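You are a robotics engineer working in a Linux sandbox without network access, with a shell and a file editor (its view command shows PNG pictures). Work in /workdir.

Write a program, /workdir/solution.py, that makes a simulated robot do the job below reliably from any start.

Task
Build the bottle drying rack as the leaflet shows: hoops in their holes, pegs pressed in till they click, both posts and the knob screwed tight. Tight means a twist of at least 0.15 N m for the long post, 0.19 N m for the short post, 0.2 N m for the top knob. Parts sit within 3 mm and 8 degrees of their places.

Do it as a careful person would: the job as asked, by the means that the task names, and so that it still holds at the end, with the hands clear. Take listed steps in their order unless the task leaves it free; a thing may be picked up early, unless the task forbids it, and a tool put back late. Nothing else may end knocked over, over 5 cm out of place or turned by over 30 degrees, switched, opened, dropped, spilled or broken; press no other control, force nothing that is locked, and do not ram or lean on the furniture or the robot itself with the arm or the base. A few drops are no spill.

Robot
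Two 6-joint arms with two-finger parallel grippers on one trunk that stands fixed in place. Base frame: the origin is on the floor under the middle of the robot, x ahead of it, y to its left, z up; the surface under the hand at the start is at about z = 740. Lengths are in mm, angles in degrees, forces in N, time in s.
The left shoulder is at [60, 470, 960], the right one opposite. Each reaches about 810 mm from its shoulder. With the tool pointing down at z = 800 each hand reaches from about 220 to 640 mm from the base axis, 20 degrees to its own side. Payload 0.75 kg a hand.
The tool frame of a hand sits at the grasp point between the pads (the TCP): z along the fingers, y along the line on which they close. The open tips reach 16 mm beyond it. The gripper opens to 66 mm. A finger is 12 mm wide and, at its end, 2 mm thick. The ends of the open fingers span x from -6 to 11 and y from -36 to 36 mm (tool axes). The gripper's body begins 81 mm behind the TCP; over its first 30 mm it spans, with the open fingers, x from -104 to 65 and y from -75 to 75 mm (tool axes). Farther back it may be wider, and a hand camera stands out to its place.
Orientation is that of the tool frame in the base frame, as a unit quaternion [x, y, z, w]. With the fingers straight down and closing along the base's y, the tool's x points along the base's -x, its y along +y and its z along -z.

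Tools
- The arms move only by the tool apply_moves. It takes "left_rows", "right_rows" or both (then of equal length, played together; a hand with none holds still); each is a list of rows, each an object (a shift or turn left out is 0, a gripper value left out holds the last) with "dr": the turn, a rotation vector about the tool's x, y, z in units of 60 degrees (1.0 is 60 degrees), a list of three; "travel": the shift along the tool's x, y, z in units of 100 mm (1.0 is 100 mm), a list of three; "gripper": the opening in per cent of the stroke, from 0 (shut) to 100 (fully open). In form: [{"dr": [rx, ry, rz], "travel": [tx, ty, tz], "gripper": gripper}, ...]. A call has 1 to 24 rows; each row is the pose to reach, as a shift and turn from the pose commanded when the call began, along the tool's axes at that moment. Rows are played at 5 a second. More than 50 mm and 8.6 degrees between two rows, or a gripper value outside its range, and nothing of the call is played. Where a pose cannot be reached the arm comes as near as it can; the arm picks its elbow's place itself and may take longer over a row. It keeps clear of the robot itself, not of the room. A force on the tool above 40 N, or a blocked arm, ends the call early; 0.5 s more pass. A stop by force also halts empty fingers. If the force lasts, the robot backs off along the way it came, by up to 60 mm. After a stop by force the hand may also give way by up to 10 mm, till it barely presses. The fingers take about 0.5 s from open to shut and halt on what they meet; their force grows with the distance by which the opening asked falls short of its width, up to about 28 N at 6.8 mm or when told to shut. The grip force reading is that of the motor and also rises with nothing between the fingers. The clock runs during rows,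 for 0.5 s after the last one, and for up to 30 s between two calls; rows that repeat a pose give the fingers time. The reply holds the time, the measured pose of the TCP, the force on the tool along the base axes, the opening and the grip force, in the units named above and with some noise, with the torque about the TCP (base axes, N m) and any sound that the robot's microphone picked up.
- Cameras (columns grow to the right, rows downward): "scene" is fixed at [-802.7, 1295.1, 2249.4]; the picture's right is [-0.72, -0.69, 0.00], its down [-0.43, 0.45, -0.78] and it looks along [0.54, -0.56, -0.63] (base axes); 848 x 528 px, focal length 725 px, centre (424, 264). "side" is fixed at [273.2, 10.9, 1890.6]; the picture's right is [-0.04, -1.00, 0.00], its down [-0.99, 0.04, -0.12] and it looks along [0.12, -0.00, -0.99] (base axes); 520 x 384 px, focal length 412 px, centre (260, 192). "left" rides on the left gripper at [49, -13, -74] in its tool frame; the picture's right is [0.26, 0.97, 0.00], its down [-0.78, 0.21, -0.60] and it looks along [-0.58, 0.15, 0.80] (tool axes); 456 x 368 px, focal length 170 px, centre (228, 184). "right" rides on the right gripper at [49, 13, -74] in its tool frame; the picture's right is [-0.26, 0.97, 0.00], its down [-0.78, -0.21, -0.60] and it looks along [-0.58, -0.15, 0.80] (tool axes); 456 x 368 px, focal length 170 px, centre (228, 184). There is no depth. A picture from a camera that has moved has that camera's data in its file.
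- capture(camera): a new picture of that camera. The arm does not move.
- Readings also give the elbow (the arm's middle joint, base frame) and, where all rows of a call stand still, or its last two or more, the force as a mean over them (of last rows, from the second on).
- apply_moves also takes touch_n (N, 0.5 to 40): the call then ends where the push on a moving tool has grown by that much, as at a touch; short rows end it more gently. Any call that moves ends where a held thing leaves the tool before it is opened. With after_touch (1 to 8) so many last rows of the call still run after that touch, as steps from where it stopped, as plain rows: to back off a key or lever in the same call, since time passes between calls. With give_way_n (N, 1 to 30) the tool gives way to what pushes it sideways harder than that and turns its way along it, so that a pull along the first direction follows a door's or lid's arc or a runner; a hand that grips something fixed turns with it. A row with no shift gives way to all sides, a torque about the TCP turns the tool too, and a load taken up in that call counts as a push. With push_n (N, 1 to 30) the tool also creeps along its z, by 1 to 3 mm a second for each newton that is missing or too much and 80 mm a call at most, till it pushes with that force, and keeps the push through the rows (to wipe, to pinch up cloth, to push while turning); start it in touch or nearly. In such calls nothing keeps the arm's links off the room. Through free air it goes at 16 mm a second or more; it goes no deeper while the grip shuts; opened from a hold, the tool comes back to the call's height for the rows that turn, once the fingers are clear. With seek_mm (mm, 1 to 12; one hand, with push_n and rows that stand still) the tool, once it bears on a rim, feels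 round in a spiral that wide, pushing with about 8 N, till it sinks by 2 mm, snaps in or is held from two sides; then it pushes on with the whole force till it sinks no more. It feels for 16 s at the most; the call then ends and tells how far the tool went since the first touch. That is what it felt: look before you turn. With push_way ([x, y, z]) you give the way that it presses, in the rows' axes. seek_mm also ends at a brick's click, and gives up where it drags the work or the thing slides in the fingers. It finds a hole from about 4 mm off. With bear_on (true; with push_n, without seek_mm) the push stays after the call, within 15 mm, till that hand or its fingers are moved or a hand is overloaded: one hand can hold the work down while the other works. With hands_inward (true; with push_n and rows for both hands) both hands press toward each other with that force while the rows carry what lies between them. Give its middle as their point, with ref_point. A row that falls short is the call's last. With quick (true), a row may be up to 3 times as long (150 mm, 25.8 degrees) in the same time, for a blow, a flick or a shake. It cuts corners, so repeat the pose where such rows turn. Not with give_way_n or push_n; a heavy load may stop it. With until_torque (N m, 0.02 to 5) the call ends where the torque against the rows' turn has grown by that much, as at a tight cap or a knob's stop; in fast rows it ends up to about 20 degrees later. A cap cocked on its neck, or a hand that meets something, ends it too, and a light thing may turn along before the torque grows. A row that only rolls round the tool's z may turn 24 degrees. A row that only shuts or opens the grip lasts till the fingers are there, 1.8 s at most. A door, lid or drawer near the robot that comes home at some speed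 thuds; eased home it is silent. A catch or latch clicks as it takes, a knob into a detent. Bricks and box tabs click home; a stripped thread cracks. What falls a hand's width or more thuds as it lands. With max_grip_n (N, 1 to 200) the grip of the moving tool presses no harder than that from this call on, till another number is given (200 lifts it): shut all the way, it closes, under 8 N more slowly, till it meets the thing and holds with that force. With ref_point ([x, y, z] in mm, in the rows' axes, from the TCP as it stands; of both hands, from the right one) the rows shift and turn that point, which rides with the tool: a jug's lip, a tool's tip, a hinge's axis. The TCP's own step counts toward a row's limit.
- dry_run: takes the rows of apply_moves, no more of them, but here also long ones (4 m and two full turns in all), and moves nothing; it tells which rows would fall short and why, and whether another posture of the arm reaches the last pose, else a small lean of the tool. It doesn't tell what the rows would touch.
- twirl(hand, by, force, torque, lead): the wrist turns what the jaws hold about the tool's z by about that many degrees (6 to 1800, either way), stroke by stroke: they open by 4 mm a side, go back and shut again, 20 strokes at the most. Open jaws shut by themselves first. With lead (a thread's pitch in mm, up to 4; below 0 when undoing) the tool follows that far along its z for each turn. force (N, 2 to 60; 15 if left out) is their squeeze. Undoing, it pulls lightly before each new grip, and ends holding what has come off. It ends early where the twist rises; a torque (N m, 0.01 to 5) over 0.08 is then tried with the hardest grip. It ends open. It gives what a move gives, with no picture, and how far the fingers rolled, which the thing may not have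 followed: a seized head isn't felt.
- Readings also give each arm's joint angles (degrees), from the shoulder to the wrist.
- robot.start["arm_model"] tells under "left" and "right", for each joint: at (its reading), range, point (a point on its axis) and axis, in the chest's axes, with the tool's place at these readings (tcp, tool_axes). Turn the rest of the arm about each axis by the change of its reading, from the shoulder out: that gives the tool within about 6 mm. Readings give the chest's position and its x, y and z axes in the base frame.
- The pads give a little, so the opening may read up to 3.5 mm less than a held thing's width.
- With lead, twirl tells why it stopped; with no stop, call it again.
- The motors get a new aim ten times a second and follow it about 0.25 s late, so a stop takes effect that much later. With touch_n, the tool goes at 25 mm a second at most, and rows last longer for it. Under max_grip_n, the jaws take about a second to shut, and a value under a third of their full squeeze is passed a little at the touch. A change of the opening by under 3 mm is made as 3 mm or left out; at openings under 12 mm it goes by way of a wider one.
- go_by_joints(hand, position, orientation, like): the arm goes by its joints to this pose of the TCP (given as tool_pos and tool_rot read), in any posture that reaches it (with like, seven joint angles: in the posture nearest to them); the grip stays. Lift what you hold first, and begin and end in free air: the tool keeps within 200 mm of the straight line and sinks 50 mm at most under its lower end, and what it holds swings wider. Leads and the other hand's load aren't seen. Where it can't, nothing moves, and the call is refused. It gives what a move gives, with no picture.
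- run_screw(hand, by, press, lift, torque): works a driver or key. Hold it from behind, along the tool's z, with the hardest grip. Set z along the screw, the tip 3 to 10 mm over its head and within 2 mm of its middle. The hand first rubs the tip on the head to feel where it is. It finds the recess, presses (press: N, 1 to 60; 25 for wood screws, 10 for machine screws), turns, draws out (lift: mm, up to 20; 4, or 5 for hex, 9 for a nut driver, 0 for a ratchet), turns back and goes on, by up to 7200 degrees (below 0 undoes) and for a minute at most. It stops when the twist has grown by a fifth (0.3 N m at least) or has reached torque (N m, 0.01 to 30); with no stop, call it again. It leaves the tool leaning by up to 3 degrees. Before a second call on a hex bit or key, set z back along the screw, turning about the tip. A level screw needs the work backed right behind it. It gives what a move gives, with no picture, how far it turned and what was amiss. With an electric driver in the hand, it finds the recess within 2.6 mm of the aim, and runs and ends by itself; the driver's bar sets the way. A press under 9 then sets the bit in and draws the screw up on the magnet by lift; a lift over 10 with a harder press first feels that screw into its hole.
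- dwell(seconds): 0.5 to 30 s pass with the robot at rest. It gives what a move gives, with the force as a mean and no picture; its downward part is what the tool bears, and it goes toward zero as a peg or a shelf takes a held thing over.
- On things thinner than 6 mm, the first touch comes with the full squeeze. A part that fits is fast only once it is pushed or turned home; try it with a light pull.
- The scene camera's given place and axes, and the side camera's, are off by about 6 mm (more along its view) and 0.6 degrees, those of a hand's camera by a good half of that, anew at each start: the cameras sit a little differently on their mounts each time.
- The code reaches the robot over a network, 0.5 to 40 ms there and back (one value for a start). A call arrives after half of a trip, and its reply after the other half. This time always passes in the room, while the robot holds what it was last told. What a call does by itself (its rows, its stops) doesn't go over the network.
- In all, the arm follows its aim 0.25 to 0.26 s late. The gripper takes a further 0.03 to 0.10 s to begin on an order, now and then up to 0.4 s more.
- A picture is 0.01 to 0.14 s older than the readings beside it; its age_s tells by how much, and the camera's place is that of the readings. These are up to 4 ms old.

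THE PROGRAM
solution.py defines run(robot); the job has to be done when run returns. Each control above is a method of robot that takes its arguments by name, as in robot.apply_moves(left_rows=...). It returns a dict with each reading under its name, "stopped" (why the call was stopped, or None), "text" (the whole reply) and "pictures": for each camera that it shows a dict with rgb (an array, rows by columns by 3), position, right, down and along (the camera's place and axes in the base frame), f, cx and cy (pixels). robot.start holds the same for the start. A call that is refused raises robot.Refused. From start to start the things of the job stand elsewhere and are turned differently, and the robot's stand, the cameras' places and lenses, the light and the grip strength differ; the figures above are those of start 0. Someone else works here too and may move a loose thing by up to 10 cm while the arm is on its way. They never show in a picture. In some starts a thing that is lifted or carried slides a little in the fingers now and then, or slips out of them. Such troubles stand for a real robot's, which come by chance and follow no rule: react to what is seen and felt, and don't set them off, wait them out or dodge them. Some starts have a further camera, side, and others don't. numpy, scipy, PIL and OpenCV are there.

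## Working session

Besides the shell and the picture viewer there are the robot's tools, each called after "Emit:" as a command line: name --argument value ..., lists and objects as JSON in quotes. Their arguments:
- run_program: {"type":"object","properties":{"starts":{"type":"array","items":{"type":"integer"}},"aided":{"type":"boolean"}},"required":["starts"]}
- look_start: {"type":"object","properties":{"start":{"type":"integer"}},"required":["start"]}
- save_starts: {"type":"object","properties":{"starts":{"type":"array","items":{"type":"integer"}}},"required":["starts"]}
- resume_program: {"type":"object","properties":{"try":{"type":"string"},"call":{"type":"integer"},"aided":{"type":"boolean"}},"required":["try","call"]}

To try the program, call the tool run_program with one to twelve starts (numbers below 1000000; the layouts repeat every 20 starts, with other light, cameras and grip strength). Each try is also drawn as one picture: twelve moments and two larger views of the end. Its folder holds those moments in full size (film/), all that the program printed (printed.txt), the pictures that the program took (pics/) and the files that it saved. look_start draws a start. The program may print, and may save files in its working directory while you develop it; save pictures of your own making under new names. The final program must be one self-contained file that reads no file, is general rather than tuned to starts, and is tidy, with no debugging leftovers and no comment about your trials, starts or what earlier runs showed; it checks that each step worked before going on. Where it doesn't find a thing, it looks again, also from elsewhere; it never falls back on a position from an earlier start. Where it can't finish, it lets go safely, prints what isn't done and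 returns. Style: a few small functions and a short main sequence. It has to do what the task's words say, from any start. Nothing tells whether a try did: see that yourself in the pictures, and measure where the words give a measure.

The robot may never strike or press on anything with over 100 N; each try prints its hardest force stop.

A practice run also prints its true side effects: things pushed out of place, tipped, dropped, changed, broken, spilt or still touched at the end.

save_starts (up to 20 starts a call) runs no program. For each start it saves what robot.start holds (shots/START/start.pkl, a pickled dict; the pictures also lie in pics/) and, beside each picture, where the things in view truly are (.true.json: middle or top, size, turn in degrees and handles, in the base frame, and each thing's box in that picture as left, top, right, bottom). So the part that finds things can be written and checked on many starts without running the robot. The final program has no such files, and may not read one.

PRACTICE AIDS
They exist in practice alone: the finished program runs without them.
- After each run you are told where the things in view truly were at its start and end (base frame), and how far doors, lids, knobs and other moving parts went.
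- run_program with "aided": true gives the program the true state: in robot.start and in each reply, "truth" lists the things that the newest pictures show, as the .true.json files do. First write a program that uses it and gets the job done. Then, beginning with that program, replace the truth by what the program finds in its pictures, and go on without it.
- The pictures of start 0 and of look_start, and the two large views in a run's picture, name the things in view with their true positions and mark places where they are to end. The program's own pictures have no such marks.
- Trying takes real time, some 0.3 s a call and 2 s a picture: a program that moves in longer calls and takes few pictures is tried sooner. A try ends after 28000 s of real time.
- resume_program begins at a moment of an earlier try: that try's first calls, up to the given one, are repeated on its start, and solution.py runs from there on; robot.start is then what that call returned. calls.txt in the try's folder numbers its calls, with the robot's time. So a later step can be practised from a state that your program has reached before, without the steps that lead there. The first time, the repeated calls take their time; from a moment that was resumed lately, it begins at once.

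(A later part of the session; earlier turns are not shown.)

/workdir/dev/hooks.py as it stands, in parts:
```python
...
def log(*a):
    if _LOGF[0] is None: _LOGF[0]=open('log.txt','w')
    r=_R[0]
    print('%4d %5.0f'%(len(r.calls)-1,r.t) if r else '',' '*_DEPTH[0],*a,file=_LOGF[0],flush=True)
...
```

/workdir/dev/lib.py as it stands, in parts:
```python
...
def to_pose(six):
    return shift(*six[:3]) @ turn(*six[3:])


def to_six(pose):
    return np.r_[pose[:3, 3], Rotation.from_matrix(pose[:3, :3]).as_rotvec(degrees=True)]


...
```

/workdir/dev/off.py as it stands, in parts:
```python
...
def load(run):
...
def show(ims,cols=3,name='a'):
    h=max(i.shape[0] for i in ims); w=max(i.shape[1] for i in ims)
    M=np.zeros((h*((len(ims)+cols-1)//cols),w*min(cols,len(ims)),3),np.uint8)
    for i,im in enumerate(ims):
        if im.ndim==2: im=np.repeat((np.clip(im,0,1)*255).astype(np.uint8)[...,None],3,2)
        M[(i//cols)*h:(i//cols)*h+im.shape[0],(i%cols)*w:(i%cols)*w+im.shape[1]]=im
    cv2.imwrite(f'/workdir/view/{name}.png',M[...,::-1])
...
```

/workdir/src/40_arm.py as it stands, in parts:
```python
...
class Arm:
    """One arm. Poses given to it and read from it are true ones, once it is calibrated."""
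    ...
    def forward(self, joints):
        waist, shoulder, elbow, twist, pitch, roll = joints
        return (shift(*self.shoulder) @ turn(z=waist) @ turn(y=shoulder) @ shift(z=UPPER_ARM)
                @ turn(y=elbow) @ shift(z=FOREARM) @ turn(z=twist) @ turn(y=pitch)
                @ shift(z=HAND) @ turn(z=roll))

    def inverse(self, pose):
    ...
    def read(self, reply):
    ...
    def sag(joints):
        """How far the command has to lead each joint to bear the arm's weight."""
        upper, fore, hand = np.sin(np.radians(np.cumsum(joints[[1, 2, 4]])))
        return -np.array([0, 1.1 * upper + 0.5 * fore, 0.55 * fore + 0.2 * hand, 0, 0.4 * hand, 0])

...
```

```bash
cd /workdir && ls -l --time-style=full-iso runs/014_start6 runs/014_start19 | cut -c30-; python3 - <<'EOF'
import pickle
for s,a in ((6,192),(19,176)):
  C=pickle.load(open(f'/workdir/runs/014_start{s}/log.pkl','rb'))
  for i,(n,k,r) in enumerate(C[a:],a):
    print(i,n,r.get('left_tool_pos'),r.get('left_contact_force'),r.get('left_mean force'),r.get('left_gripper_force'),[x for x in r if 'heard' in x or 'sound' in x])
  print(C[-2][2]['text'][-400:])
C=pickle.load(open(f'/workdir/runs/008_start4/log.pkl','rb'))
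for i,(n,k,r) in enumerate(C):
    if 'heard' in r.get('text',''): print(i,{a:b for a,b in k.items() if 'rows' not in a},[l for l in r['text'].split('\n') if 'heard' in l],list(r))
EOF
cut -c1-200 runs/008_start4/log.txt | head -50
```

```text
4099 1970-01-01 00:00:00.000000000 +0000 calls.txt
4096 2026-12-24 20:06:40.111475305 +0000 film
4029 1970-01-01 00:00:00.000000000 +0000 film.png
9164 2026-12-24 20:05:47.503473383 +0000 log.pkl
5539 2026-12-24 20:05:47.483473382 +0000 log.txt
4096 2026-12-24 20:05:04.992149923 +0000 pics
   0 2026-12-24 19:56:24.896108383 +0000 printed.txt
5581 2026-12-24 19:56:24.524638675 +0000 solution.py



4463 1970-01-01 00:00:00.000000000 +0000 calls.txt
4096 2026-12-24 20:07:06.815476281 +0000 film
8646 1970-01-01 00:00:00.000000000 +0000 film.png
5645 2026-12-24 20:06:19.351474547 +0000 log.pkl
6576 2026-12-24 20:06:19.331474546 +0000 log.txt
4096 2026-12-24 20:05:44.648255889 +0000 pics
   0 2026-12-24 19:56:24.720657413 +0000 printed.txt
5581 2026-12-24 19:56:24.347828715 +0000 solution.py
192 apply_moves [392.0, 40.2, 855.4] [-3.9, 5.3, -0.2] None 25.0 []
193 apply_moves [391.1, 40.7, 851.1] [-0.7, -0.1, 0.1] None 24.9 []
194 apply_moves [392.4, 40.8, 837.5] [-0.1, -0.5, 0.1] None 24.6 []
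195 apply_moves [392.6, 40.6, 837.0] [-2.4, 5.3, 6.8] [-2.05, 3.8, 7.63] 24.8 []
196 apply_moves [393.4, 39.1, 836.7] [-0.9, 3.6, 10.1] [-1.45, 3.8, 9.48] 25.4 []
197 apply_moves [394.3, 37.9, 836.5] [0.3, 1.4, 10.8] [-1.36, 3.28, 10.93] 25.1 []
198 apply_moves [395.3, 36.5, 836.0] [-0.2, 2.3, 12.5] [-0.31, 2.1, 12.45] 25.8 []
199 apply_moves [395.7, 35.5, 835.4] [0.0, 2.7, 13.9] [-0.21, 1.74, 14.02] 25.0 []
200 apply_moves [396.9, 34.2, 835.1] [0.5, 0.3, 15.7] [0.72, 0.64, 15.48] 24.9 []
201 apply_moves [398.1, 32.7, 834.7] [3.2, -0.9, 15.7] [2.45, -1.02, 15.94] 24.7 []
202 apply_moves [399.0, 31.8, 834.2] [1.4, -1.3, 18.0] [2.32, -0.4, 16.94] 25.1 []
: [-0.2, -1.0, 0.0]
right_mean force: [-0.09, 0.32, 0.3]
right_torque: [-0.01, 0.03, 0.0]
right_opening: 31.7
right_gripper_force: 0.1
right_joint angles: [5.6, -22.7, 0.0, 118.5, 3.9, 83.9, 3.3]
right_elbow: [-1.1, -476.0, 1260.1]
left joints allow a turn about the tool's z of: [180.0, -170.0]
chest position: [0.0, 0.1, 960.1]
chest axes: [[1.0, 0.0, 0.0002], [0.0, 1.0, 0.0], [-0.0002, 0.0, 1.0]]
176 apply_moves [400.9, 40.7, 852.0] [-0.9, 2.0, 0.4] None 31.7 []
177 apply_moves [398.4, 40.1, 850.9] [0.4, -1.5, 0.9] None 30.8 []
178 apply_moves [400.2, 39.2, 844.6] [0.4, -1.8, 7.8] None 31.0 []
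179 apply_moves [401.1, 38.3, 843.4] [-1.6, 2.3, 11.3] [-2.13, 1.52, 10.7] 30.7 []
180 apply_moves [402.0, 37.4, 843.3] [-2.2, 1.2, 12.4] [-1.59, 1.3, 11.62] 30.2 []
181 apply_moves [402.8, 35.9, 842.6] [1.2, 0.4, 14.8] [0.33, 0.34, 13.94] 30.7 []
182 apply_moves [403.5, 35.5, 842.2] [-1.3, 1.4, 15.3] [-1.53, 1.31, 15.25] 31.1 []
183 apply_moves [404.2, 34.9, 841.9] [-3.2, 2.2, 18.0] [-2.56, 2.95, 18.02] 30.4 []
184 apply_moves [405.6, 33.8, 841.4] [-2.5, 0.8, 19.0] [-2.14, 1.29, 18.29] 31.0 []
185 apply_moves [406.4, 33.0, 841.0] [-2.2, 1.4, 20.4] [-2.17, 2.18, 19.86] 31.7 []
186 apply_moves [406.7, 31.4, 839.4] [-0.1, 0.4, 20.9] [-0.14, 0.71, 21.02] 31.3 []
 -0.3, -0.8]
right_mean force: [-0.27, 0.03, -0.01]
right_torque: [-0.02, -0.02, -0.01]
right_opening: 31.7
right_gripper_force: 0.1
right_joint angles: [5.6, -22.7, 0.0, 118.1, 3.4, 85.1, 4.3]
right_elbow: [-0.9, -475.9, 1260.1]
left joints allow a turn about the tool's z of: [180.0, -170.0]
chest position: [-0.4, -0.1, 959.9]
chest axes: [[1.0, 0.0, 0.0003], [0.0, 1.0, 0.0], [-0.0003, 0.0, 1.0]]
65 {} ['heard: snap'] ['stopped', 'text', 't', 'left_tool_pos', 'left_tool_rot', 'left_contact_force', 'left_torque', 'left_opening', 'left_gripper_force', 'left_joint angles', 'left_elbow', 'right_tool_pos', 'right_tool_rot', 'right_contact_force', 'right_torque', 'right_opening', 'right_gripper_force', 'right_joint angles', 'right_elbow', "left joints allow a turn about the tool's z of", 'chest position', 'chest axes', 'heard', 'truth', 'pictures']
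90 {} ['heard: snap'] ['stopped', 'text', 't', 'left_tool_pos', 'left_tool_rot', 'left_contact_force', 'left_torque', 'left_opening', 'left_gripper_force', 'left_joint angles', 'left_elbow', 'right_tool_pos', 'right_tool_rot', 'right_contact_force', 'right_torque', 'right_opening', 'right_gripper_force', 'right_joint angles', 'right_elbow', "left joints allow a turn about the tool's z of", 'chest position', 'chest axes', 'heard', 'truth', 'pictures']
[('hoop', np.float64(0.68)), ('hoop', np.float64(0.67)), ('hoop', np.float64(0.57)), ('orange peg', np.float64(0.86)), ('orange peg', np.float64(0.76)), ('orange peg', np.float64(0.75)), ('green peg',
orange peg
 g1 {orange peg: (0.9375, 48)} [ 0.1 -1.3  1.1]
 g2 {orange peg: (0.9818181818181818, 110)} [-0.4  0.1  1.2] [390.8 313.2 747.8]
 at t 100.9 p [387.3 314.7 820.6] F [-0.7  0.5  1.3] T [0.03, 0.06, -0.02] open 36.0 0.1   [ 4.5 -0.3  3.5 -0.1  0.7  0.1]
 shut t 102.1 p [388.1 314.2 820.5] F [-0.4  0.1  0.5] T [0.06, 0.04, -0.02] open 11.1 33.3   [ 3.6 -0.4  3.8 -0.1  0.6  0.1]
 lift t 104.2 p [387.5 313.7 850.1] F [ 0.4  0.  -2.1] T [-0.02, -0.04, 0.01] open 11.1 32.8   
 inhand {orange peg: (0.9318181818181818, 44)} [-0.6  0.7  0.7  0.2  0.8 -0.1] [2.9 0.3 4.4 0.1 1.4 0. ]
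 over {rack base: (0.9625126976938572, 223), orange peg: (0.9473684210526314, 38)} [ 0.1 -0.6 -0.1] [ 1.5 -0.2 -1.6 -0.  -0.5 -0. ] err [ 0.7 -0.2 33.6  0.2  0.7  0. ]
 over {rack base: (0.9673107794834207, 220), orange peg: (0.972972972972973, 37)} [-0.1  0.1  0. ] [ 1.2 -0.4 -1.2 -0.3 -1.1  0.1] err [-0.5 -0.4 15.3 -0.3  1.3  0.1]
 down 9 t 110.5 p [335.9 121.3 841. ] F [ 3.2 -1.5 -0.3] T [0.13, -0.03, 0.07] open 11.1 32.3   [-1.1 -0.5  8.5 -0.1  0.2  0.5]
 down 6 t 111.7 p [336.4 120.8 839.9] F [-1.5 -0.1  6.1] T [0.07, 0.06, 0.03] open 11.1 32.9   [ 0.2 -0.8  7.5 -0.2 -0.2  0.2]
 down 3 t 113.0 p [337.9 120.2 837.8] F [-2.   1.   7.7] T [-0.03, -0.04, 0.04] open 10.9 33.0   [ 2.1  0.   5.4 -0.2 -0.6 -0. ]
 down 0 t 114.3 p [338.7 119.1 836. ] F [-1.   2.2 11.4] T [0.07, 0.05, -0.02] open 10.9 32.7   [ 3.8 -0.1  3.6 -0.2 -0.8  0.1]
 down -3 t 115.8 p [338.5 118.9 831.8] F [-1.4  2.  14.4] T [-0.02, 0.02, 0.0] open 10.9 33.4  ['heard: snap'] [ 3.5 -0.  -0.6  0.1 -0.6  0.1]
 down -6 t 117.2 p [339.5 118.2 831.1] F [-2.3  1.3 18. ] T [-0.01, 0.05, 0.09] open 10.9 32.8   [ 5.1  0.2 -1.3  0.1 -0.9  0. ]
 down -10 t 118.9 p [339.9 118.3 827.4] F [-1.3  1.  21.1] T [-0.08, -0.07, 0.07] open 11.1 32.9   [ 5.6 -0.  -5.  -0.4 -1.2 -0.1]
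 push t 121.5 p [340.5 117.7 813.1] F [-1.5  0.3 21.2] T [0.01, 0.03, 0.08] open 11.2 32.8   [  6.3  -0.2 -19.3  -0.5  -1.1  -0.1]
[([382.0, 36.0, 755.0], -93.0, 0)] [{'name': 'short orange peg', 'centre': [341.0, 118.0, 801.0], 'size': [18.0, 18.0, 87.0], 'yaw': -116.0, 'tilt': 0, 'foot_top_z': [758.0, 845.0]}]
green peg
 g1 {green peg: (0.9473684210526315, 57)} [-0.4 -1.4  0.5]
 g2 {green peg: (0.9465648854961832, 131)} [ 0.1  0.2 -0.1] [461.4 314.6 745.9]
 at t 131.8 p [463.2 314.3 879.3] F [ 0.1 -0.7  0.6] T [0.06, 0.05, -0.01] open 36.1 0.1   [-1.5  0.3 -1.1 -0.3 -0.   0.2]
 shut t 133.0 p [463.4 313.9 879.2] F [ 0.2 -0.8  4.2] T [-0.02, 0.09, 0.01] open 10.9 33.1   [-1.8  0.  -1.  -0.3 -0.3  0.4]
 lift t 134.9 p [462.1 314.4 909.3] F [ 0.2  0.2 -3.2] T [-0.03, -0.06, 0.06] open 10.9 32.8   
 inhand {green peg: (0.9565217391304348, 69)} [ 0.2 -0.5  0.5 -0.2  0.2  0. ] [-1.6 -0.4 -0.5 -0.5 -0.1  0.4]
 over {rack base: (0.9903560215191815, 190), green peg: (0.9016393442622951, 61)} [ 0.  -0.2 -0.1] [ 0.5 -0.2 -0.5 -0.1 -0.2  0. ] err [-0.   0.7 35.4 -0.5  0.1  0.1]
 over {rack base: (0.9912571278934627, 179), green peg: (0.9354838709677419, 62)} [ 0.2 -0.  -0.1] [ 0.6 -0.2 -0.8 -0.1 -0.5  0.1] err [-1.7 -1.2 19.4 -0.2  0.8  0.3]
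 down 9 t 141.4 p [438.5 175.9 899.9] F [ 0.9 -1.1  3.2] T [0.09, 0.16, -0.01] open 10.9 33.2   [ 0.6 -0.4  8.   0.  -0.2 -0. ]
 down 6 t 142.5 p [438.7 175.7 899.9] F [-1.4 -0.3  5.1] T [-0.04, 0.16, 0.04] open 10.9 32.8   [ 1.1 -0.3  8.   0.1 -0.3 -0.2]
 down 3 t 143.8 p [439.2 175.7 897.3] F [-1.2 -0.7  5.1] T [-0.08, 0.03, -0.03] open 10.9 32.9   [ 2.5 -0.3  5.4 -0.1 -0.7  0.1]
 down 0 t 145.2 p [439.3 175.5 896.1] F [-1.2 -0.8  9.1] T [-0.05, 0.15, 0.05] open 10.9 32.7   [ 2.7 -0.5  4.2 -0.1 -0.7  0.1]
 down -3 t 146.7 p [440.8 174.7 891.2] F [-1.6  0.4 11.8] T [-0.13, -0.07, 0.06] open 10.9 32.9  ['heard: snap'] [ 4.4 -0.3 -0.7 -0.1 -0.7  0. ]
 down -6 t 148.1 p [441.3 174.3 891.1] F [-0.2 -1.  16.3] T [0.03, 0.1, 0.06] open 10.9 33.4   [ 5.6 -0.4 -0.8 -0.1 -0.9 -0.1]
 down -10 t 149.8 p [443.  173.7 890.3] F [-0.7 -0.7 21.3] T [-0.01, 0.07, 0.01] open 10.9 33.0   [ 9.1 -0.2 -1.5 -0.1 -1.7  0.1]
 push t 152.3 p [440.  176.2 889.5] F [-0.3 -0.7 14.6] T [-0.14, -0.07, -0.03] open 10.9 33.3   [ 2.4  0.4 -2.4 -0.1 -0.5  0.1]
[([382.0, 36.0, 755.0], -93.0, 0)] [{'name': 'long green peg', 'centre': [439.0, 178.0, 829.0], 'size': [18.0, 18.0, 142.0], 'yaw': -107.0, 'tilt': 0, 'foot_top_z': [758.0, 900.0]}, {'name': 'short or
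hoop
 g1 {hoop: (0.704225352112676, 71)} [ 0.4 -1.7 -0.6]
 g2 {hoop: (0.7870967741935484, 155)} [ 1.6  0.3 -1.9] [295.8 380.5 742.7]
 at t 162.6 p [294.6 383.4 816.2] F [ 0.6 -0.9  1.6] T [0.02, 0.05, -0.03] open 34.9 0.1   [ 1.4  3.1  1.3 -0.5  0.4 -0.4]
 shut t 163.8 p [294.4 383.2 816. ] F [-0.3 -2.2  4.6] T [0.02, 0.08, 0.05] open 10.9 33.3   [ 1.6  2.9  1.5 -0.4  0.4 -0.9]
 lift t 165.8 p [295.1 383.7 848.1] F [-0.7  0.  -2.4] T [-0.01, -0.05, -0.01] open 10.9 32.6   
 inhand {hoop: (0.13924050632911392, 79)} [-0.7 -0.8  3.3  0.1  0.8 -0.7] [ 1.   2.2  4.8 -0.3  1.1 -1.6]
 over {rack base: (0.9097650132800235, 371), hoop: (0.4084507042253521, 71)} [ 0.3 -1.5 -0. ] [ 1.7 -2.1 -1.6  0.2 -2.1  0.2] err [-1.9 -2.7 35.7 -2.  -0.4 -0. ]
 over {rack base: (0.8346509864574085, 399), hoop: (0.5555555555555556, 63)} [ 0.1  1.4 -0. ] [ 0.8 -0.6 -1.   0.5  0.4  0.8] err [-4.6  1.3 13.1  0.1  0.9  0.9]
 down 9 t 174.1 p [329.6 -20.7 835.5] F [ 1.7 -0.3  1.9] T [0.08, -0.08, -0.01] open 10.8 32.6   [-3.8  0.7  5.7  0.2  0.9 -0.2]
 down 6 t 175.2 p [328.9 -22.  833.5] F [ 1.1 -0.1  1.6] T [0.2, -0.02, -0.1] open 10.8 32.6   [-1.9 -0.3  3.7 -0.1  0.3  0.4]
 down 3 t 176.2 p [329.1 -22.2 831.2] F [1.4 1.8 0.8] T [0.17, -0.02, 0.02] open 10.8 32.9   [-1.7 -0.1  1.4 -0.1  0.4 -0. ]
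 down 0 t 177.1 p [328.7 -22.9 830.4] F [0.2 3.2 1.3] T [0.18, 0.02, -0.06] open 10.8 33.0   [-0.5 -0.7  0.6 -0.3  0.   0.3]
```

```bash
cd /workdir && ls runs/014_start6/film runs/014_start6/pics | tail -32; python3 - <<'EOF'
import pickle,sys
sys.path.insert(0,'/workdir/dev')
from off import *
ims=[]
for s,idx in ((6,(173,177,181,187,191)),(19,(168,172))):
  C=pickle.load(open(f'/workdir/runs/014_start{s}/log.pkl','rb'))
  for i in idx:
    r=C[i][2]; print(s,i,[t for t in r['truth'] if 'orange' in t['name'] and t['centre'][1]<200],[ (t['centre'],t['yaw']) for t in r['truth'] if 'base' in t['name']])
    ims.append(cv2.resize(np.array(r['pictures']['left']['rgb'],np.uint8)[150:330,150:310],None,fx=2,fy=2,interpolation=cv2.INTER_CUBIC))
show(ims,4)
EOF
```

```text
158_left.json
158_left.png
160_left.json
160_left.png
170_left.json
170_left.png
172_left.json
172_left.png
174_left.json
174_left.png
181_left.json
181_left.png
183_left.json
183_left.png
190_left.json
190_left.png
193_left.json
193_left.png
195_left.json
195_left.png
200_left.json
200_left.png
202_left.json
202_left.png
207_left.json
207_left.png
211_left.json
211_left.png
217_left.json
217_left.png
222_left.json
222_left.png
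6 173 [{'name': 'short orange peg', 'centre': [393.0, 39.0, 819.0], 'size': [18.0, 18.0, 87.0], 'yaw': -111.0, 'tilt': 1, 'foot_top_z': [775.0, 862.0]}] [([422.0, 2.0, 755.0], -123.0)]
6 177 [{'name': 'short orange peg', 'centre': [392.0, 38.0, 819.0], 'size': [18.0, 18.0, 87.0], 'yaw': -113.0, 'tilt': 3, 'foot_top_z': [775.0, 863.0]}] [([422.0, 2.0, 755.0], -123.0)]
6 181 [{'name': 'short orange peg', 'centre': [391.0, 38.0, 821.0], 'size': [18.0, 18.0, 87.0], 'yaw': -117.0, 'tilt': 3, 'foot_top_z': [777.0, 865.0]}] [([422.0, 2.0, 755.0], -123.0)]
6 187 [{'name': 'short orange peg', 'centre': [389.0, 41.0, 816.0], 'size': [18.0, 18.0, 87.0], 'yaw': -120.0, 'tilt': 7, 'foot_top_z': [771.0, 861.0]}] [([422.0, 2.0, 755.0], -123.0)]
6 191 [{'name': 'short orange peg', 'centre': [388.0, 41.0, 820.0], 'size': [18.0, 18.0, 87.0], 'yaw': -122.0, 'tilt': 10, 'foot_top_z': [775.0, 864.0]}] [([422.0, 2.0, 755.0], -123.0)]
19 168 [{'name': 'short orange peg', 'centre': [401.0, 36.0, 817.0], 'size': [18.0, 18.0, 87.0], 'yaw': -108.0, 'tilt': 1, 'foot_top_z': [773.0, 860.0]}] [([429.0, -1.0, 755.0], -123.0)]
19 172 [{'name': 'short orange peg', 'centre': [400.0, 40.0, 815.0], 'size': [18.0, 18.0, 87.0], 'yaw': -108.0, 'tilt': 6, 'foot_top_z': [770.0, 860.0]}] [([429.0, -1.0, 755.0], -123.0)]
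```

View /workdir/view/a.png

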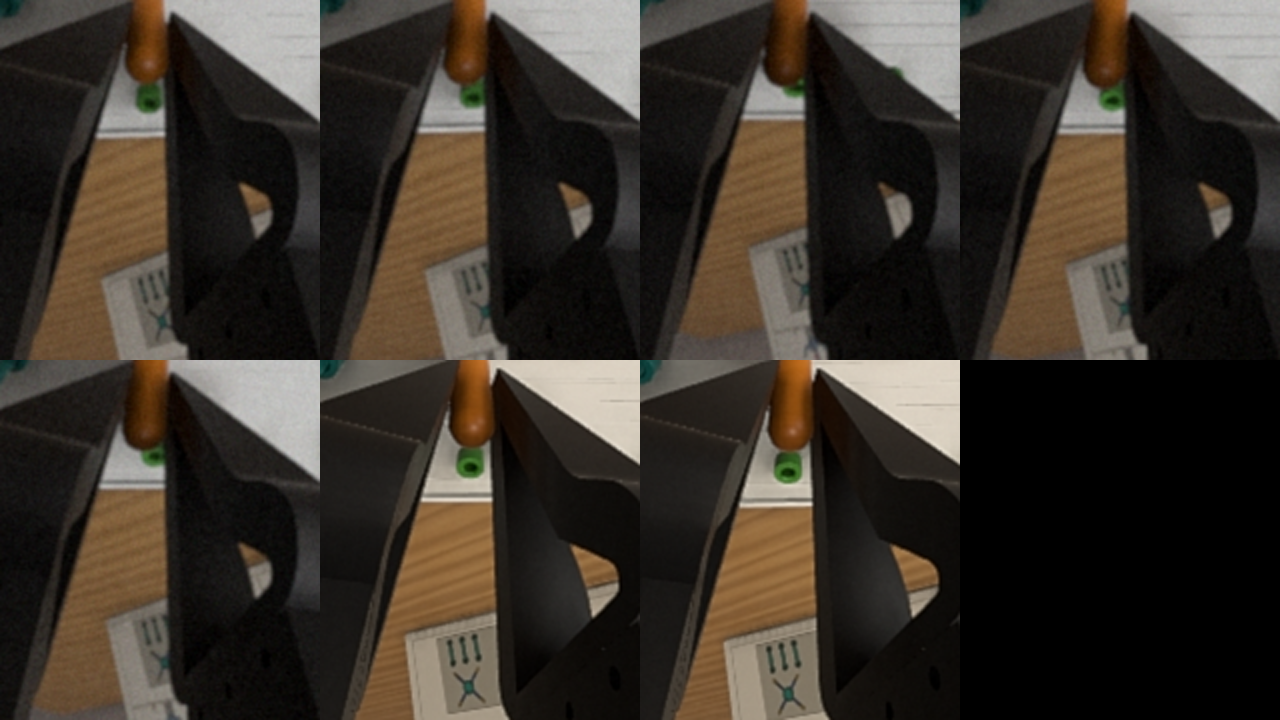

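View /workdir/runs/014_start6/film.png

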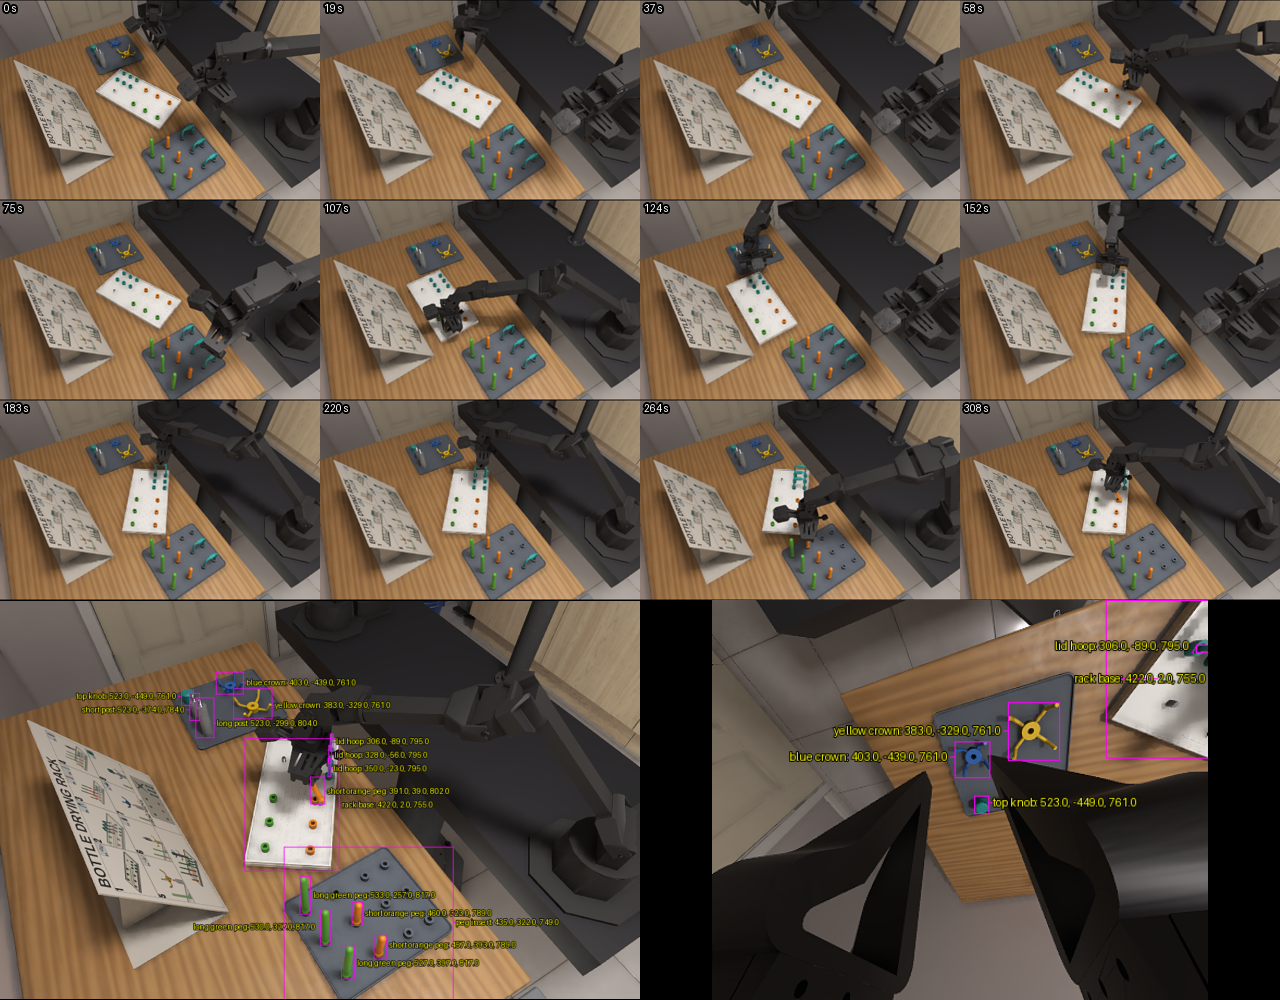

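```bash
cd /workdir && for d in runs/013_*; do echo $d $(stat -c %y $d/printed.txt | cut -c12-19) $(stat -c %y $d/log.pkl | cut -c12-19); done; cat > dev/k3.py <<'EOF'
from off import *
rows=[]
for f in glob.glob('/workdir/runs/014_*/log.pkl')+glob.glob('/workdir/runs/008_*/log.pkl'):
    C=pickle.load(open(f,'rb'))
    class R: start=C[0][2]
    for nm in ('left','right'):
        a=Arm(R,nm); cmd=a.forward(a.joints); seg=[]
        for n,k,r in C[1:]:
            if n!='apply_moves': continue
            a.read(r)
            if r['stopped'] or 'push_n' in k: break
            if nm+'_rows' not in k: continue
            w=k[nm+'_rows'][-1]; cmd=cmd@to_pose(np.r_[np.array(w.get('travel',[0,0,0]))*100,np.array(w.get('dr',[0,0,0]))*60])
            q=a.joints; P=a.forward(q); J=np.array([(lambda Q: np.r_[(Q[:3,3]-P[:3,3])/1000,np.radians(to_six(Q@inv(P))[3:])])(a.forward(q+np.eye(6)[j]*.01))/np.radians(.01) for j in range(6)])
            tau=J@np.r_[r.get(nm+'_mean force') or r[nm+'_contact_force'],r[nm+'_torque']]
            seg.append(np.r_[q,a.inverse(cmd)-q,tau])
        if len(seg)>10: rows.append(np.array(seg)); print(f[-22:],nm,len(seg))
for S in rows:
    q,d,tau=S[:,:6],S[:,6:12],S[:,12:]
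    up,fo,ha=np.sin(np.radians(np.cumsum(q[:,[1,2,4]],1))).T
    out=''
    for j,X in ((0,[]),(1,[up,fo,ha]),(2,[fo,ha]),(3,[]),(4,[ha]),(5,[])):
        A=np.c_[tuple([d[:,j],np.ones(len(q))]+X)]; c=np.linalg.lstsq(A,tau[:,j],rcond=None)[0]
        out+=' j%d K %.2f rms %.2f/%.2f'%(j,-c[0],np.std(A@c-tau[:,j]),np.std(tau[:,j]))
    print(out)
EOF
cd dev && python3 k3.py
```

```text
runs/013_start1 19:31:03 19:33:40
runs/013_start10 19:29:58 19:32:51
runs/013_start11 19:28:45 19:31:54
runs/013_start12 19:31:05 19:33:57
runs/013_start13 19:28:46 19:31:56
runs/013_start14 19:29:58 19:32:53
runs/013_start15 19:29:55 19:32:51
runs/013_start16 19:31:10 19:33:53
runs/013_start17 19:28:47 19:32:03
runs/013_start18 19:29:53 19:32:49
runs/013_start19 19:28:47 19:32:01
runs/013_start9 19:31:10 19:34:01
uns/014_start6/log.pkl left 112
uns/014_start6/log.pkl right 35
ns/014_start19/log.pkl left 95
ns/014_start19/log.pkl right 40
uns/008_start4/log.pkl left 26
uns/008_start4/log.pkl right 14
 j0 K 0.64 rms 0.29/0.39 j1 K 1.38 rms 1.62/2.19 j2 K 1.48 rms 1.05/1.51 j3 K 0.18 rms 0.15/0.17 j4 K 0.08 rms 0.83/0.83 j5 K 0.10 rms 0.04/0.05
 j0 K 0.68 rms 0.30/0.46 j1 K 0.65 rms 0.87/0.98 j2 K 1.84 rms 0.71/1.06 j3 K 0.17 rms 0.10/0.13 j4 K 0.52 rms 0.64/0.66 j5 K 0.06 rms 0.04/0.05
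 j0 K 0.81 rms 0.22/0.35 j1 K 2.34 rms 1.72/2.68 j2 K 2.21 rms 1.03/1.67 j3 K 0.01 rms 0.13/0.13 j4 K 0.33 rms 0.68/0.69 j5 K 0.06 rms 0.05/0.06
 j0 K 1.11 rms 0.42/0.93 j1 K 0.93 rms 1.10/1.47 j2 K 1.58 rms 1.00/1.33 j3 K 0.36 rms 0.19/0.26 j4 K 1.68 rms 0.88/1.13 j5 K 0.06 rms 0.06/0.06
 j0 K 0.82 rms 0.19/0.29 j1 K 2.34 rms 1.42/2.68 j2 K 3.59 rms 0.76/1.56 j3 K -0.02 rms 0.11/0.12 j4 K 0.50 rms 0.57/0.58 j5 K 0.05 rms 0.03/0.04
 j0 K 0.28 rms 0.17/0.20 j1 K -0.30 rms 0.30/0.39 j2 K 1.19 rms 0.76/1.28 j3 K -0.07 rms 0.08/0.09 j4 K 0.88 rms 0.86/0.89 j5 K 0.05 rms 0.04/0.05
```

```bash
cd /workdir/dev && cat > k4.py <<'EOF'
from off import *
np.set_printoptions(precision=2,suppress=True,linewidth=200)
for f,rng in (('014_start6',range(193,203)),('014_start19',range(177,187)),('014_start6',range(51,58)),('008_start4',range(58,72))):
    C=pickle.load(open(f'/workdir/runs/{f}/log.pkl','rb'))
    class R: start=C[0][2]
    nm='left'; a=Arm(R,nm); cmd=a.forward(a.joints); print(f)
    for i,(n,k,r) in enumerate(C):
        if n!='apply_moves' or nm+'_rows' not in k: continue
        a.read(r)
        w=k[nm+'_rows'][-1]; cmd=cmd@to_pose(np.r_[np.array(w.get('travel',[0,0,0]))*100,np.array(w.get('dr',[0,0,0]))*60])
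        if i not in rng: continue
        q=a.joints; P=a.forward(q); J=np.array([(lambda Q: np.r_[(Q[:3,3]-P[:3,3])/1000,np.radians(to_six(Q@inv(P))[3:])])(a.forward(q+np.eye(6)[j]*.01))/np.radians(.01) for j in range(6)])
        F=np.array(r.get(nm+'_mean force') or r[nm+'_contact_force'])
        print(i,'d',a.inverse(cmd)-q-a.sag(q),'tau',J[:,:3]@F,'F',F,'T',r[nm+'_torque'],'q',q[[1,2,4]])
EOF
python3 k4.py
```

```text
014_start6
193 d [ 0.23  1.49  1.11 -0.37 -0.33  0.13] tau [-0.33 -0.02  0.07 -0.12  0.07  0.  ] F [-0.7 -0.1  0.1] T [-0.04, -0.06, 0.05] q [56.8  48.06 76.24]
194 d [ 0.2   1.29  1.52 -0.49 -0.6   0.04] tau [-0.21 -0.1  -0.13 -0.07 -0.07  0.  ] F [-0.1 -0.5  0.1] T [0.02, 0.06, -0.02] q [57.91 48.67 74.55]
195 d [-0.6   1.89  1.47 -0.71 -1.15  0.35] tau [ 0.38 -3.62 -0.95  0.18  0.88  0.  ] F [-2.05  3.8   7.63] T [0.17, 0.1, 0.05] q [58.01 48.59 74.53]
196 d [-0.57  2.12  1.58 -0.74 -0.97  0.39] tau [ 0.64 -4.68 -1.59  0.28  0.8   0.  ] F [-1.45  3.8   9.48] T [0.16, 0.07, 0.04] q [58.   48.65 73.96]
197 d [-0.59  2.32  1.77 -0.71 -0.94  0.39] tau [ 0.51 -5.55 -2.15  0.25  0.7   0.  ] F [-1.36  3.28 10.93] T [0.18, 0.1, 0.01] q [58.03 48.63 73.53]
198 d [-0.58  2.53  1.87 -0.73 -0.73  0.37] tau [ 0.57 -6.59 -3.06  0.29  0.36  0.  ] F [-0.31  2.1  12.45] T [0.13, 0.05, 0.02] q [58.05 48.69 72.94]
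199 d [-0.55  2.68  2.05 -0.75 -0.82  0.47] tau [ 0.49 -7.51 -3.62  0.28  0.28  0.  ] F [-0.21  1.74 14.02] T [0.15, 0.12, 0.05] q [58.13 48.66 72.64]
200 d [-0.55  2.95  2.08 -0.67 -0.54  0.41] tau [ 0.53 -8.52 -4.48  0.31 -0.04  0.  ] F [ 0.72  0.64 15.48] T [0.12, 0.08, 0.09] q [58.11 48.78 71.98]
201 d [-0.6   3.13  2.25 -0.69 -0.37  0.28] tau [ 0.73 -9.1  -5.32  0.39 -0.54  0.  ] F [ 2.45 -1.02 15.94] T [0.15, 0.1, 0.02] q [58.17 48.75 71.43]
202 d [-0.6   3.34  2.35 -0.77 -0.31 -0.44] tau [ 0.88 -9.6  -5.47  0.45 -0.45  0.  ] F [ 2.32 -0.4  16.94] T [0.16, 0.08, -0.05] q [58.21 48.78 71.  ]
014_start19
177 d [-0.19  1.1   1.69 -0.55 -0.65  0.16] tau [-0.34 -0.65 -0.67 -0.13 -0.29  0.  ] F [ 0.4 -1.5  0.9] T [-0.01, 0.05, 0.03] q [54.5  52.45 69.91]
178 d [ 0.25  1.96  1.46 -0.35 -0.51  0.39] tau [-0.44 -4.47 -2.81 -0.25 -0.43  0.  ] F [ 0.4 -1.8  7.8] T [0.15, 0.11, 0.03] q [54.65 53.48 67.82]
179 d [ 0.26  2.33  1.72 -0.25 -0.77 -0.33] tau [-0.4  -5.59 -2.47 -0.23  0.34  0.  ] F [-2.13  1.52 10.7 ] T [0.09, 0.03, -0.01] q [54.75 53.56 67.29]
180 d [ 0.21  2.52  1.94 -0.14 -0.86 -0.32] tau [-0.24 -6.17 -2.91 -0.19  0.21  0.  ] F [-1.59  1.3  11.62] T [0.12, 0.04, 0.0] q [54.81 53.5  66.99]
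181 d [-0.29  2.76  1.93 -0.61 -0.52  0.02] tau [ 0.26 -7.7  -4.21 -0.05 -0.25  0.  ] F [ 0.33  0.34 13.94] T [0.13, 0.03, -0.02] q [54.81 53.65 66.26]
182 d [ 0.34  2.96  2.06 -0.62 -0.65  0.51] tau [-0.21 -8.21 -4.05 -0.21  0.11  0.  ] F [-1.53  1.31 15.25] T [0.09, 0.03, 0.02] q [54.86 53.66 66.  ]
183 d [ 0.24  3.16  2.21 -0.47 -0.78  0.2 ] tau [-0.1  -9.53 -4.34 -0.19  0.42  0.  ] F [-2.56  2.95 18.02] T [0.12, 0.0, 0.0] q [54.91 53.64 65.75]
184 d [ 0.21  3.25  2.53 -0.3  -0.84  0.46] tau [-0.49 -9.9  -4.9  -0.33  0.09  0.  ] F [-2.14  1.29 18.29] T [0.02, 0.04, 0.07] q [55.08 53.45 65.43]
185 d [ 0.19  3.54  2.49 -0.3  -0.66 -0.26] tau [ -0.19 -10.71  -5.19  -0.25   0.17   0.  ] F [-2.17  2.18 19.86] T [0.09, 0.0, -0.01] q [55.05 53.61 64.88]
186 d [-0.34  3.66  2.5  -0.51 -0.38  0.09] tau [  0.18 -11.67  -6.28  -0.14  -0.37   0.  ] F [-0.14  0.71 21.02] T [0.12, -0.01, -0.04] q [55.18 53.72 64.22]
014_start6
52 d [ 0.21  1.44  0.13 -0.26 -0.32 -0.07] tau [ 0.26  0.22  1.17 -0.12  0.65  0.  ] F [-2.4  2.9  0.9] T [0.03, 0.02, 0.01] q [49.89 81.62 35.93]
53 d [-0.41  0.06  1.1   0.04 -0.43 -0.17] tau [ 0.17  0.01 -0.78  0.14 -0.41  0.  ] F [ 2.3 -1.7 -1. ] T [-0.02, -0.02, -0.01] q [49.94 81.56 36.2 ]
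54 d [-0.37 -0.14  1.36 -0.04 -0.64 -0.26] tau [-0.01 -0.23 -1.51  0.21 -0.79  0.  ] F [ 3.6 -3.4 -1.3] T [0.05, 0.03, -0.06] q [49.93 81.67 36.27]
55 d [-0.45 -0.02  1.11  0.   -0.27 -0.39] tau [ 0.1  -0.59 -1.41  0.22 -0.63  0.  ] F [ 3.   -2.56 -0.24] T [0.22, -0.06, 0.15] q [49.8  81.92 35.89]
56 d [ 1.61  1.47  0.07  0.34 -0.2  -0.49] tau [-1.35  0.26  1.94 -0.49  1.56  0.  ] F [-9.3  3.9  2.4] T [0.04, 0.05, -0.24] q [70.42 40.08 51.39]
57 d [ 2.08  1.07  0.88  0.29 -0.38 -0.19] tau [-2.02  1.01  1.81 -0.64  1.12  0.  ] F [-7.7  1.4  0.4] T [0.07, 0.05, -0.04] q [71.27 38.37 51.56]
008_start4
59 d [ 0.38  1.15  1.08 -0.96 -0.44  0.47] tau [-0.35 -0.94 -0.59 -0.1  -0.08  0.  ] F [-0.6 -0.5  2.1] T [0.06, 0.01, -0.06] q [33.53 91.34 46.03]
61 d [-0.27 -0.15  1.12 -0.87 -0.65  0.43] tau [ 0.7  -0.24 -1.1   0.23 -0.59  0.  ] F [ 3.2 -1.5 -0.3] T [0.13, -0.03, 0.07] q [33.52 93.1  43.28]
62 d [ 0.34  1.59  0.96 -0.64 -0.54  0.53] tau [-0.55 -2.62 -1.37 -0.14 -0.07  0.  ] F [-1.5 -0.1  6.1] T [0.07, 0.06, 0.03] q [33.53 93.42 42.47]
63 d [ 0.23  1.92  0.89 -0.41 -0.3   0.22] tau [-0.42 -3.19 -1.37 -0.1   0.1   0.  ] F [-2.   1.   7.7] T [-0.03, -0.04, 0.04] q [33.81 93.49 41.75]
64 d [-0.44  2.3   0.92 -0.24 -0.18 -0.25] tau [ 0.26 -4.81 -2.26  0.12  0.02  0.  ] F [-1.   2.2 11.4] T [0.07, 0.05, -0.02] q [34.11 93.45 41.23]
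65 d [-0.36  2.43  1.37 -0.49 -0.3   0.06] tau [ 0.06 -6.14 -3.02  0.08 -0.06  0.  ] F [-1.4  2.  14.4] T [-0.02, 0.02, 0.0] q [34.71 93.39 40.96]
66 d [ 0.33  2.8   1.72 -0.77 -0.28  0.63] tau [-0.45 -7.77 -4.02 -0.04 -0.23  0.  ] F [-2.3  1.3 18. ] T [-0.01, 0.05, 0.09] q [34.82 93.44 40.46]
67 d [ 0.    3.33  1.84 -0.17  0.08 -0.1 ] tau [-0.18 -9.27 -5.16  0.03 -0.54  0.  ] F [-1.3  1.  21.1] T [-0.08, -0.07, 0.07] q [35.14 93.8  39.47]
68 d [-0.07  1.49  1.59 -0.    2.13 -0.25] tau [-0.36 -9.42 -5.18 -0.03 -0.6   0.  ] F [-1.43  0.51 21.35] T [0.01, 0.03, 0.08] q [37.   94.04 37.42]
70 d [-0.06 -0.54  0.43 -0.38  1.92 -0.13] tau [-0.21 -2.47 -1.35 -0.04 -0.14  0.  ] F [-0.45 -0.22  5.71] T [-0.04, -0.01, 0.05] q [39.04 95.17 37.61]
71 d [-0.3  -1.49 -1.11 -0.83  2.23  0.57] tau [ 0.13  1.2   0.51  0.03 -0.06  0.  ] F [ 0.7 -0.4 -3. ] T [0.01, 0.05, 0.0] q [32.39 95.5  43.73]
```

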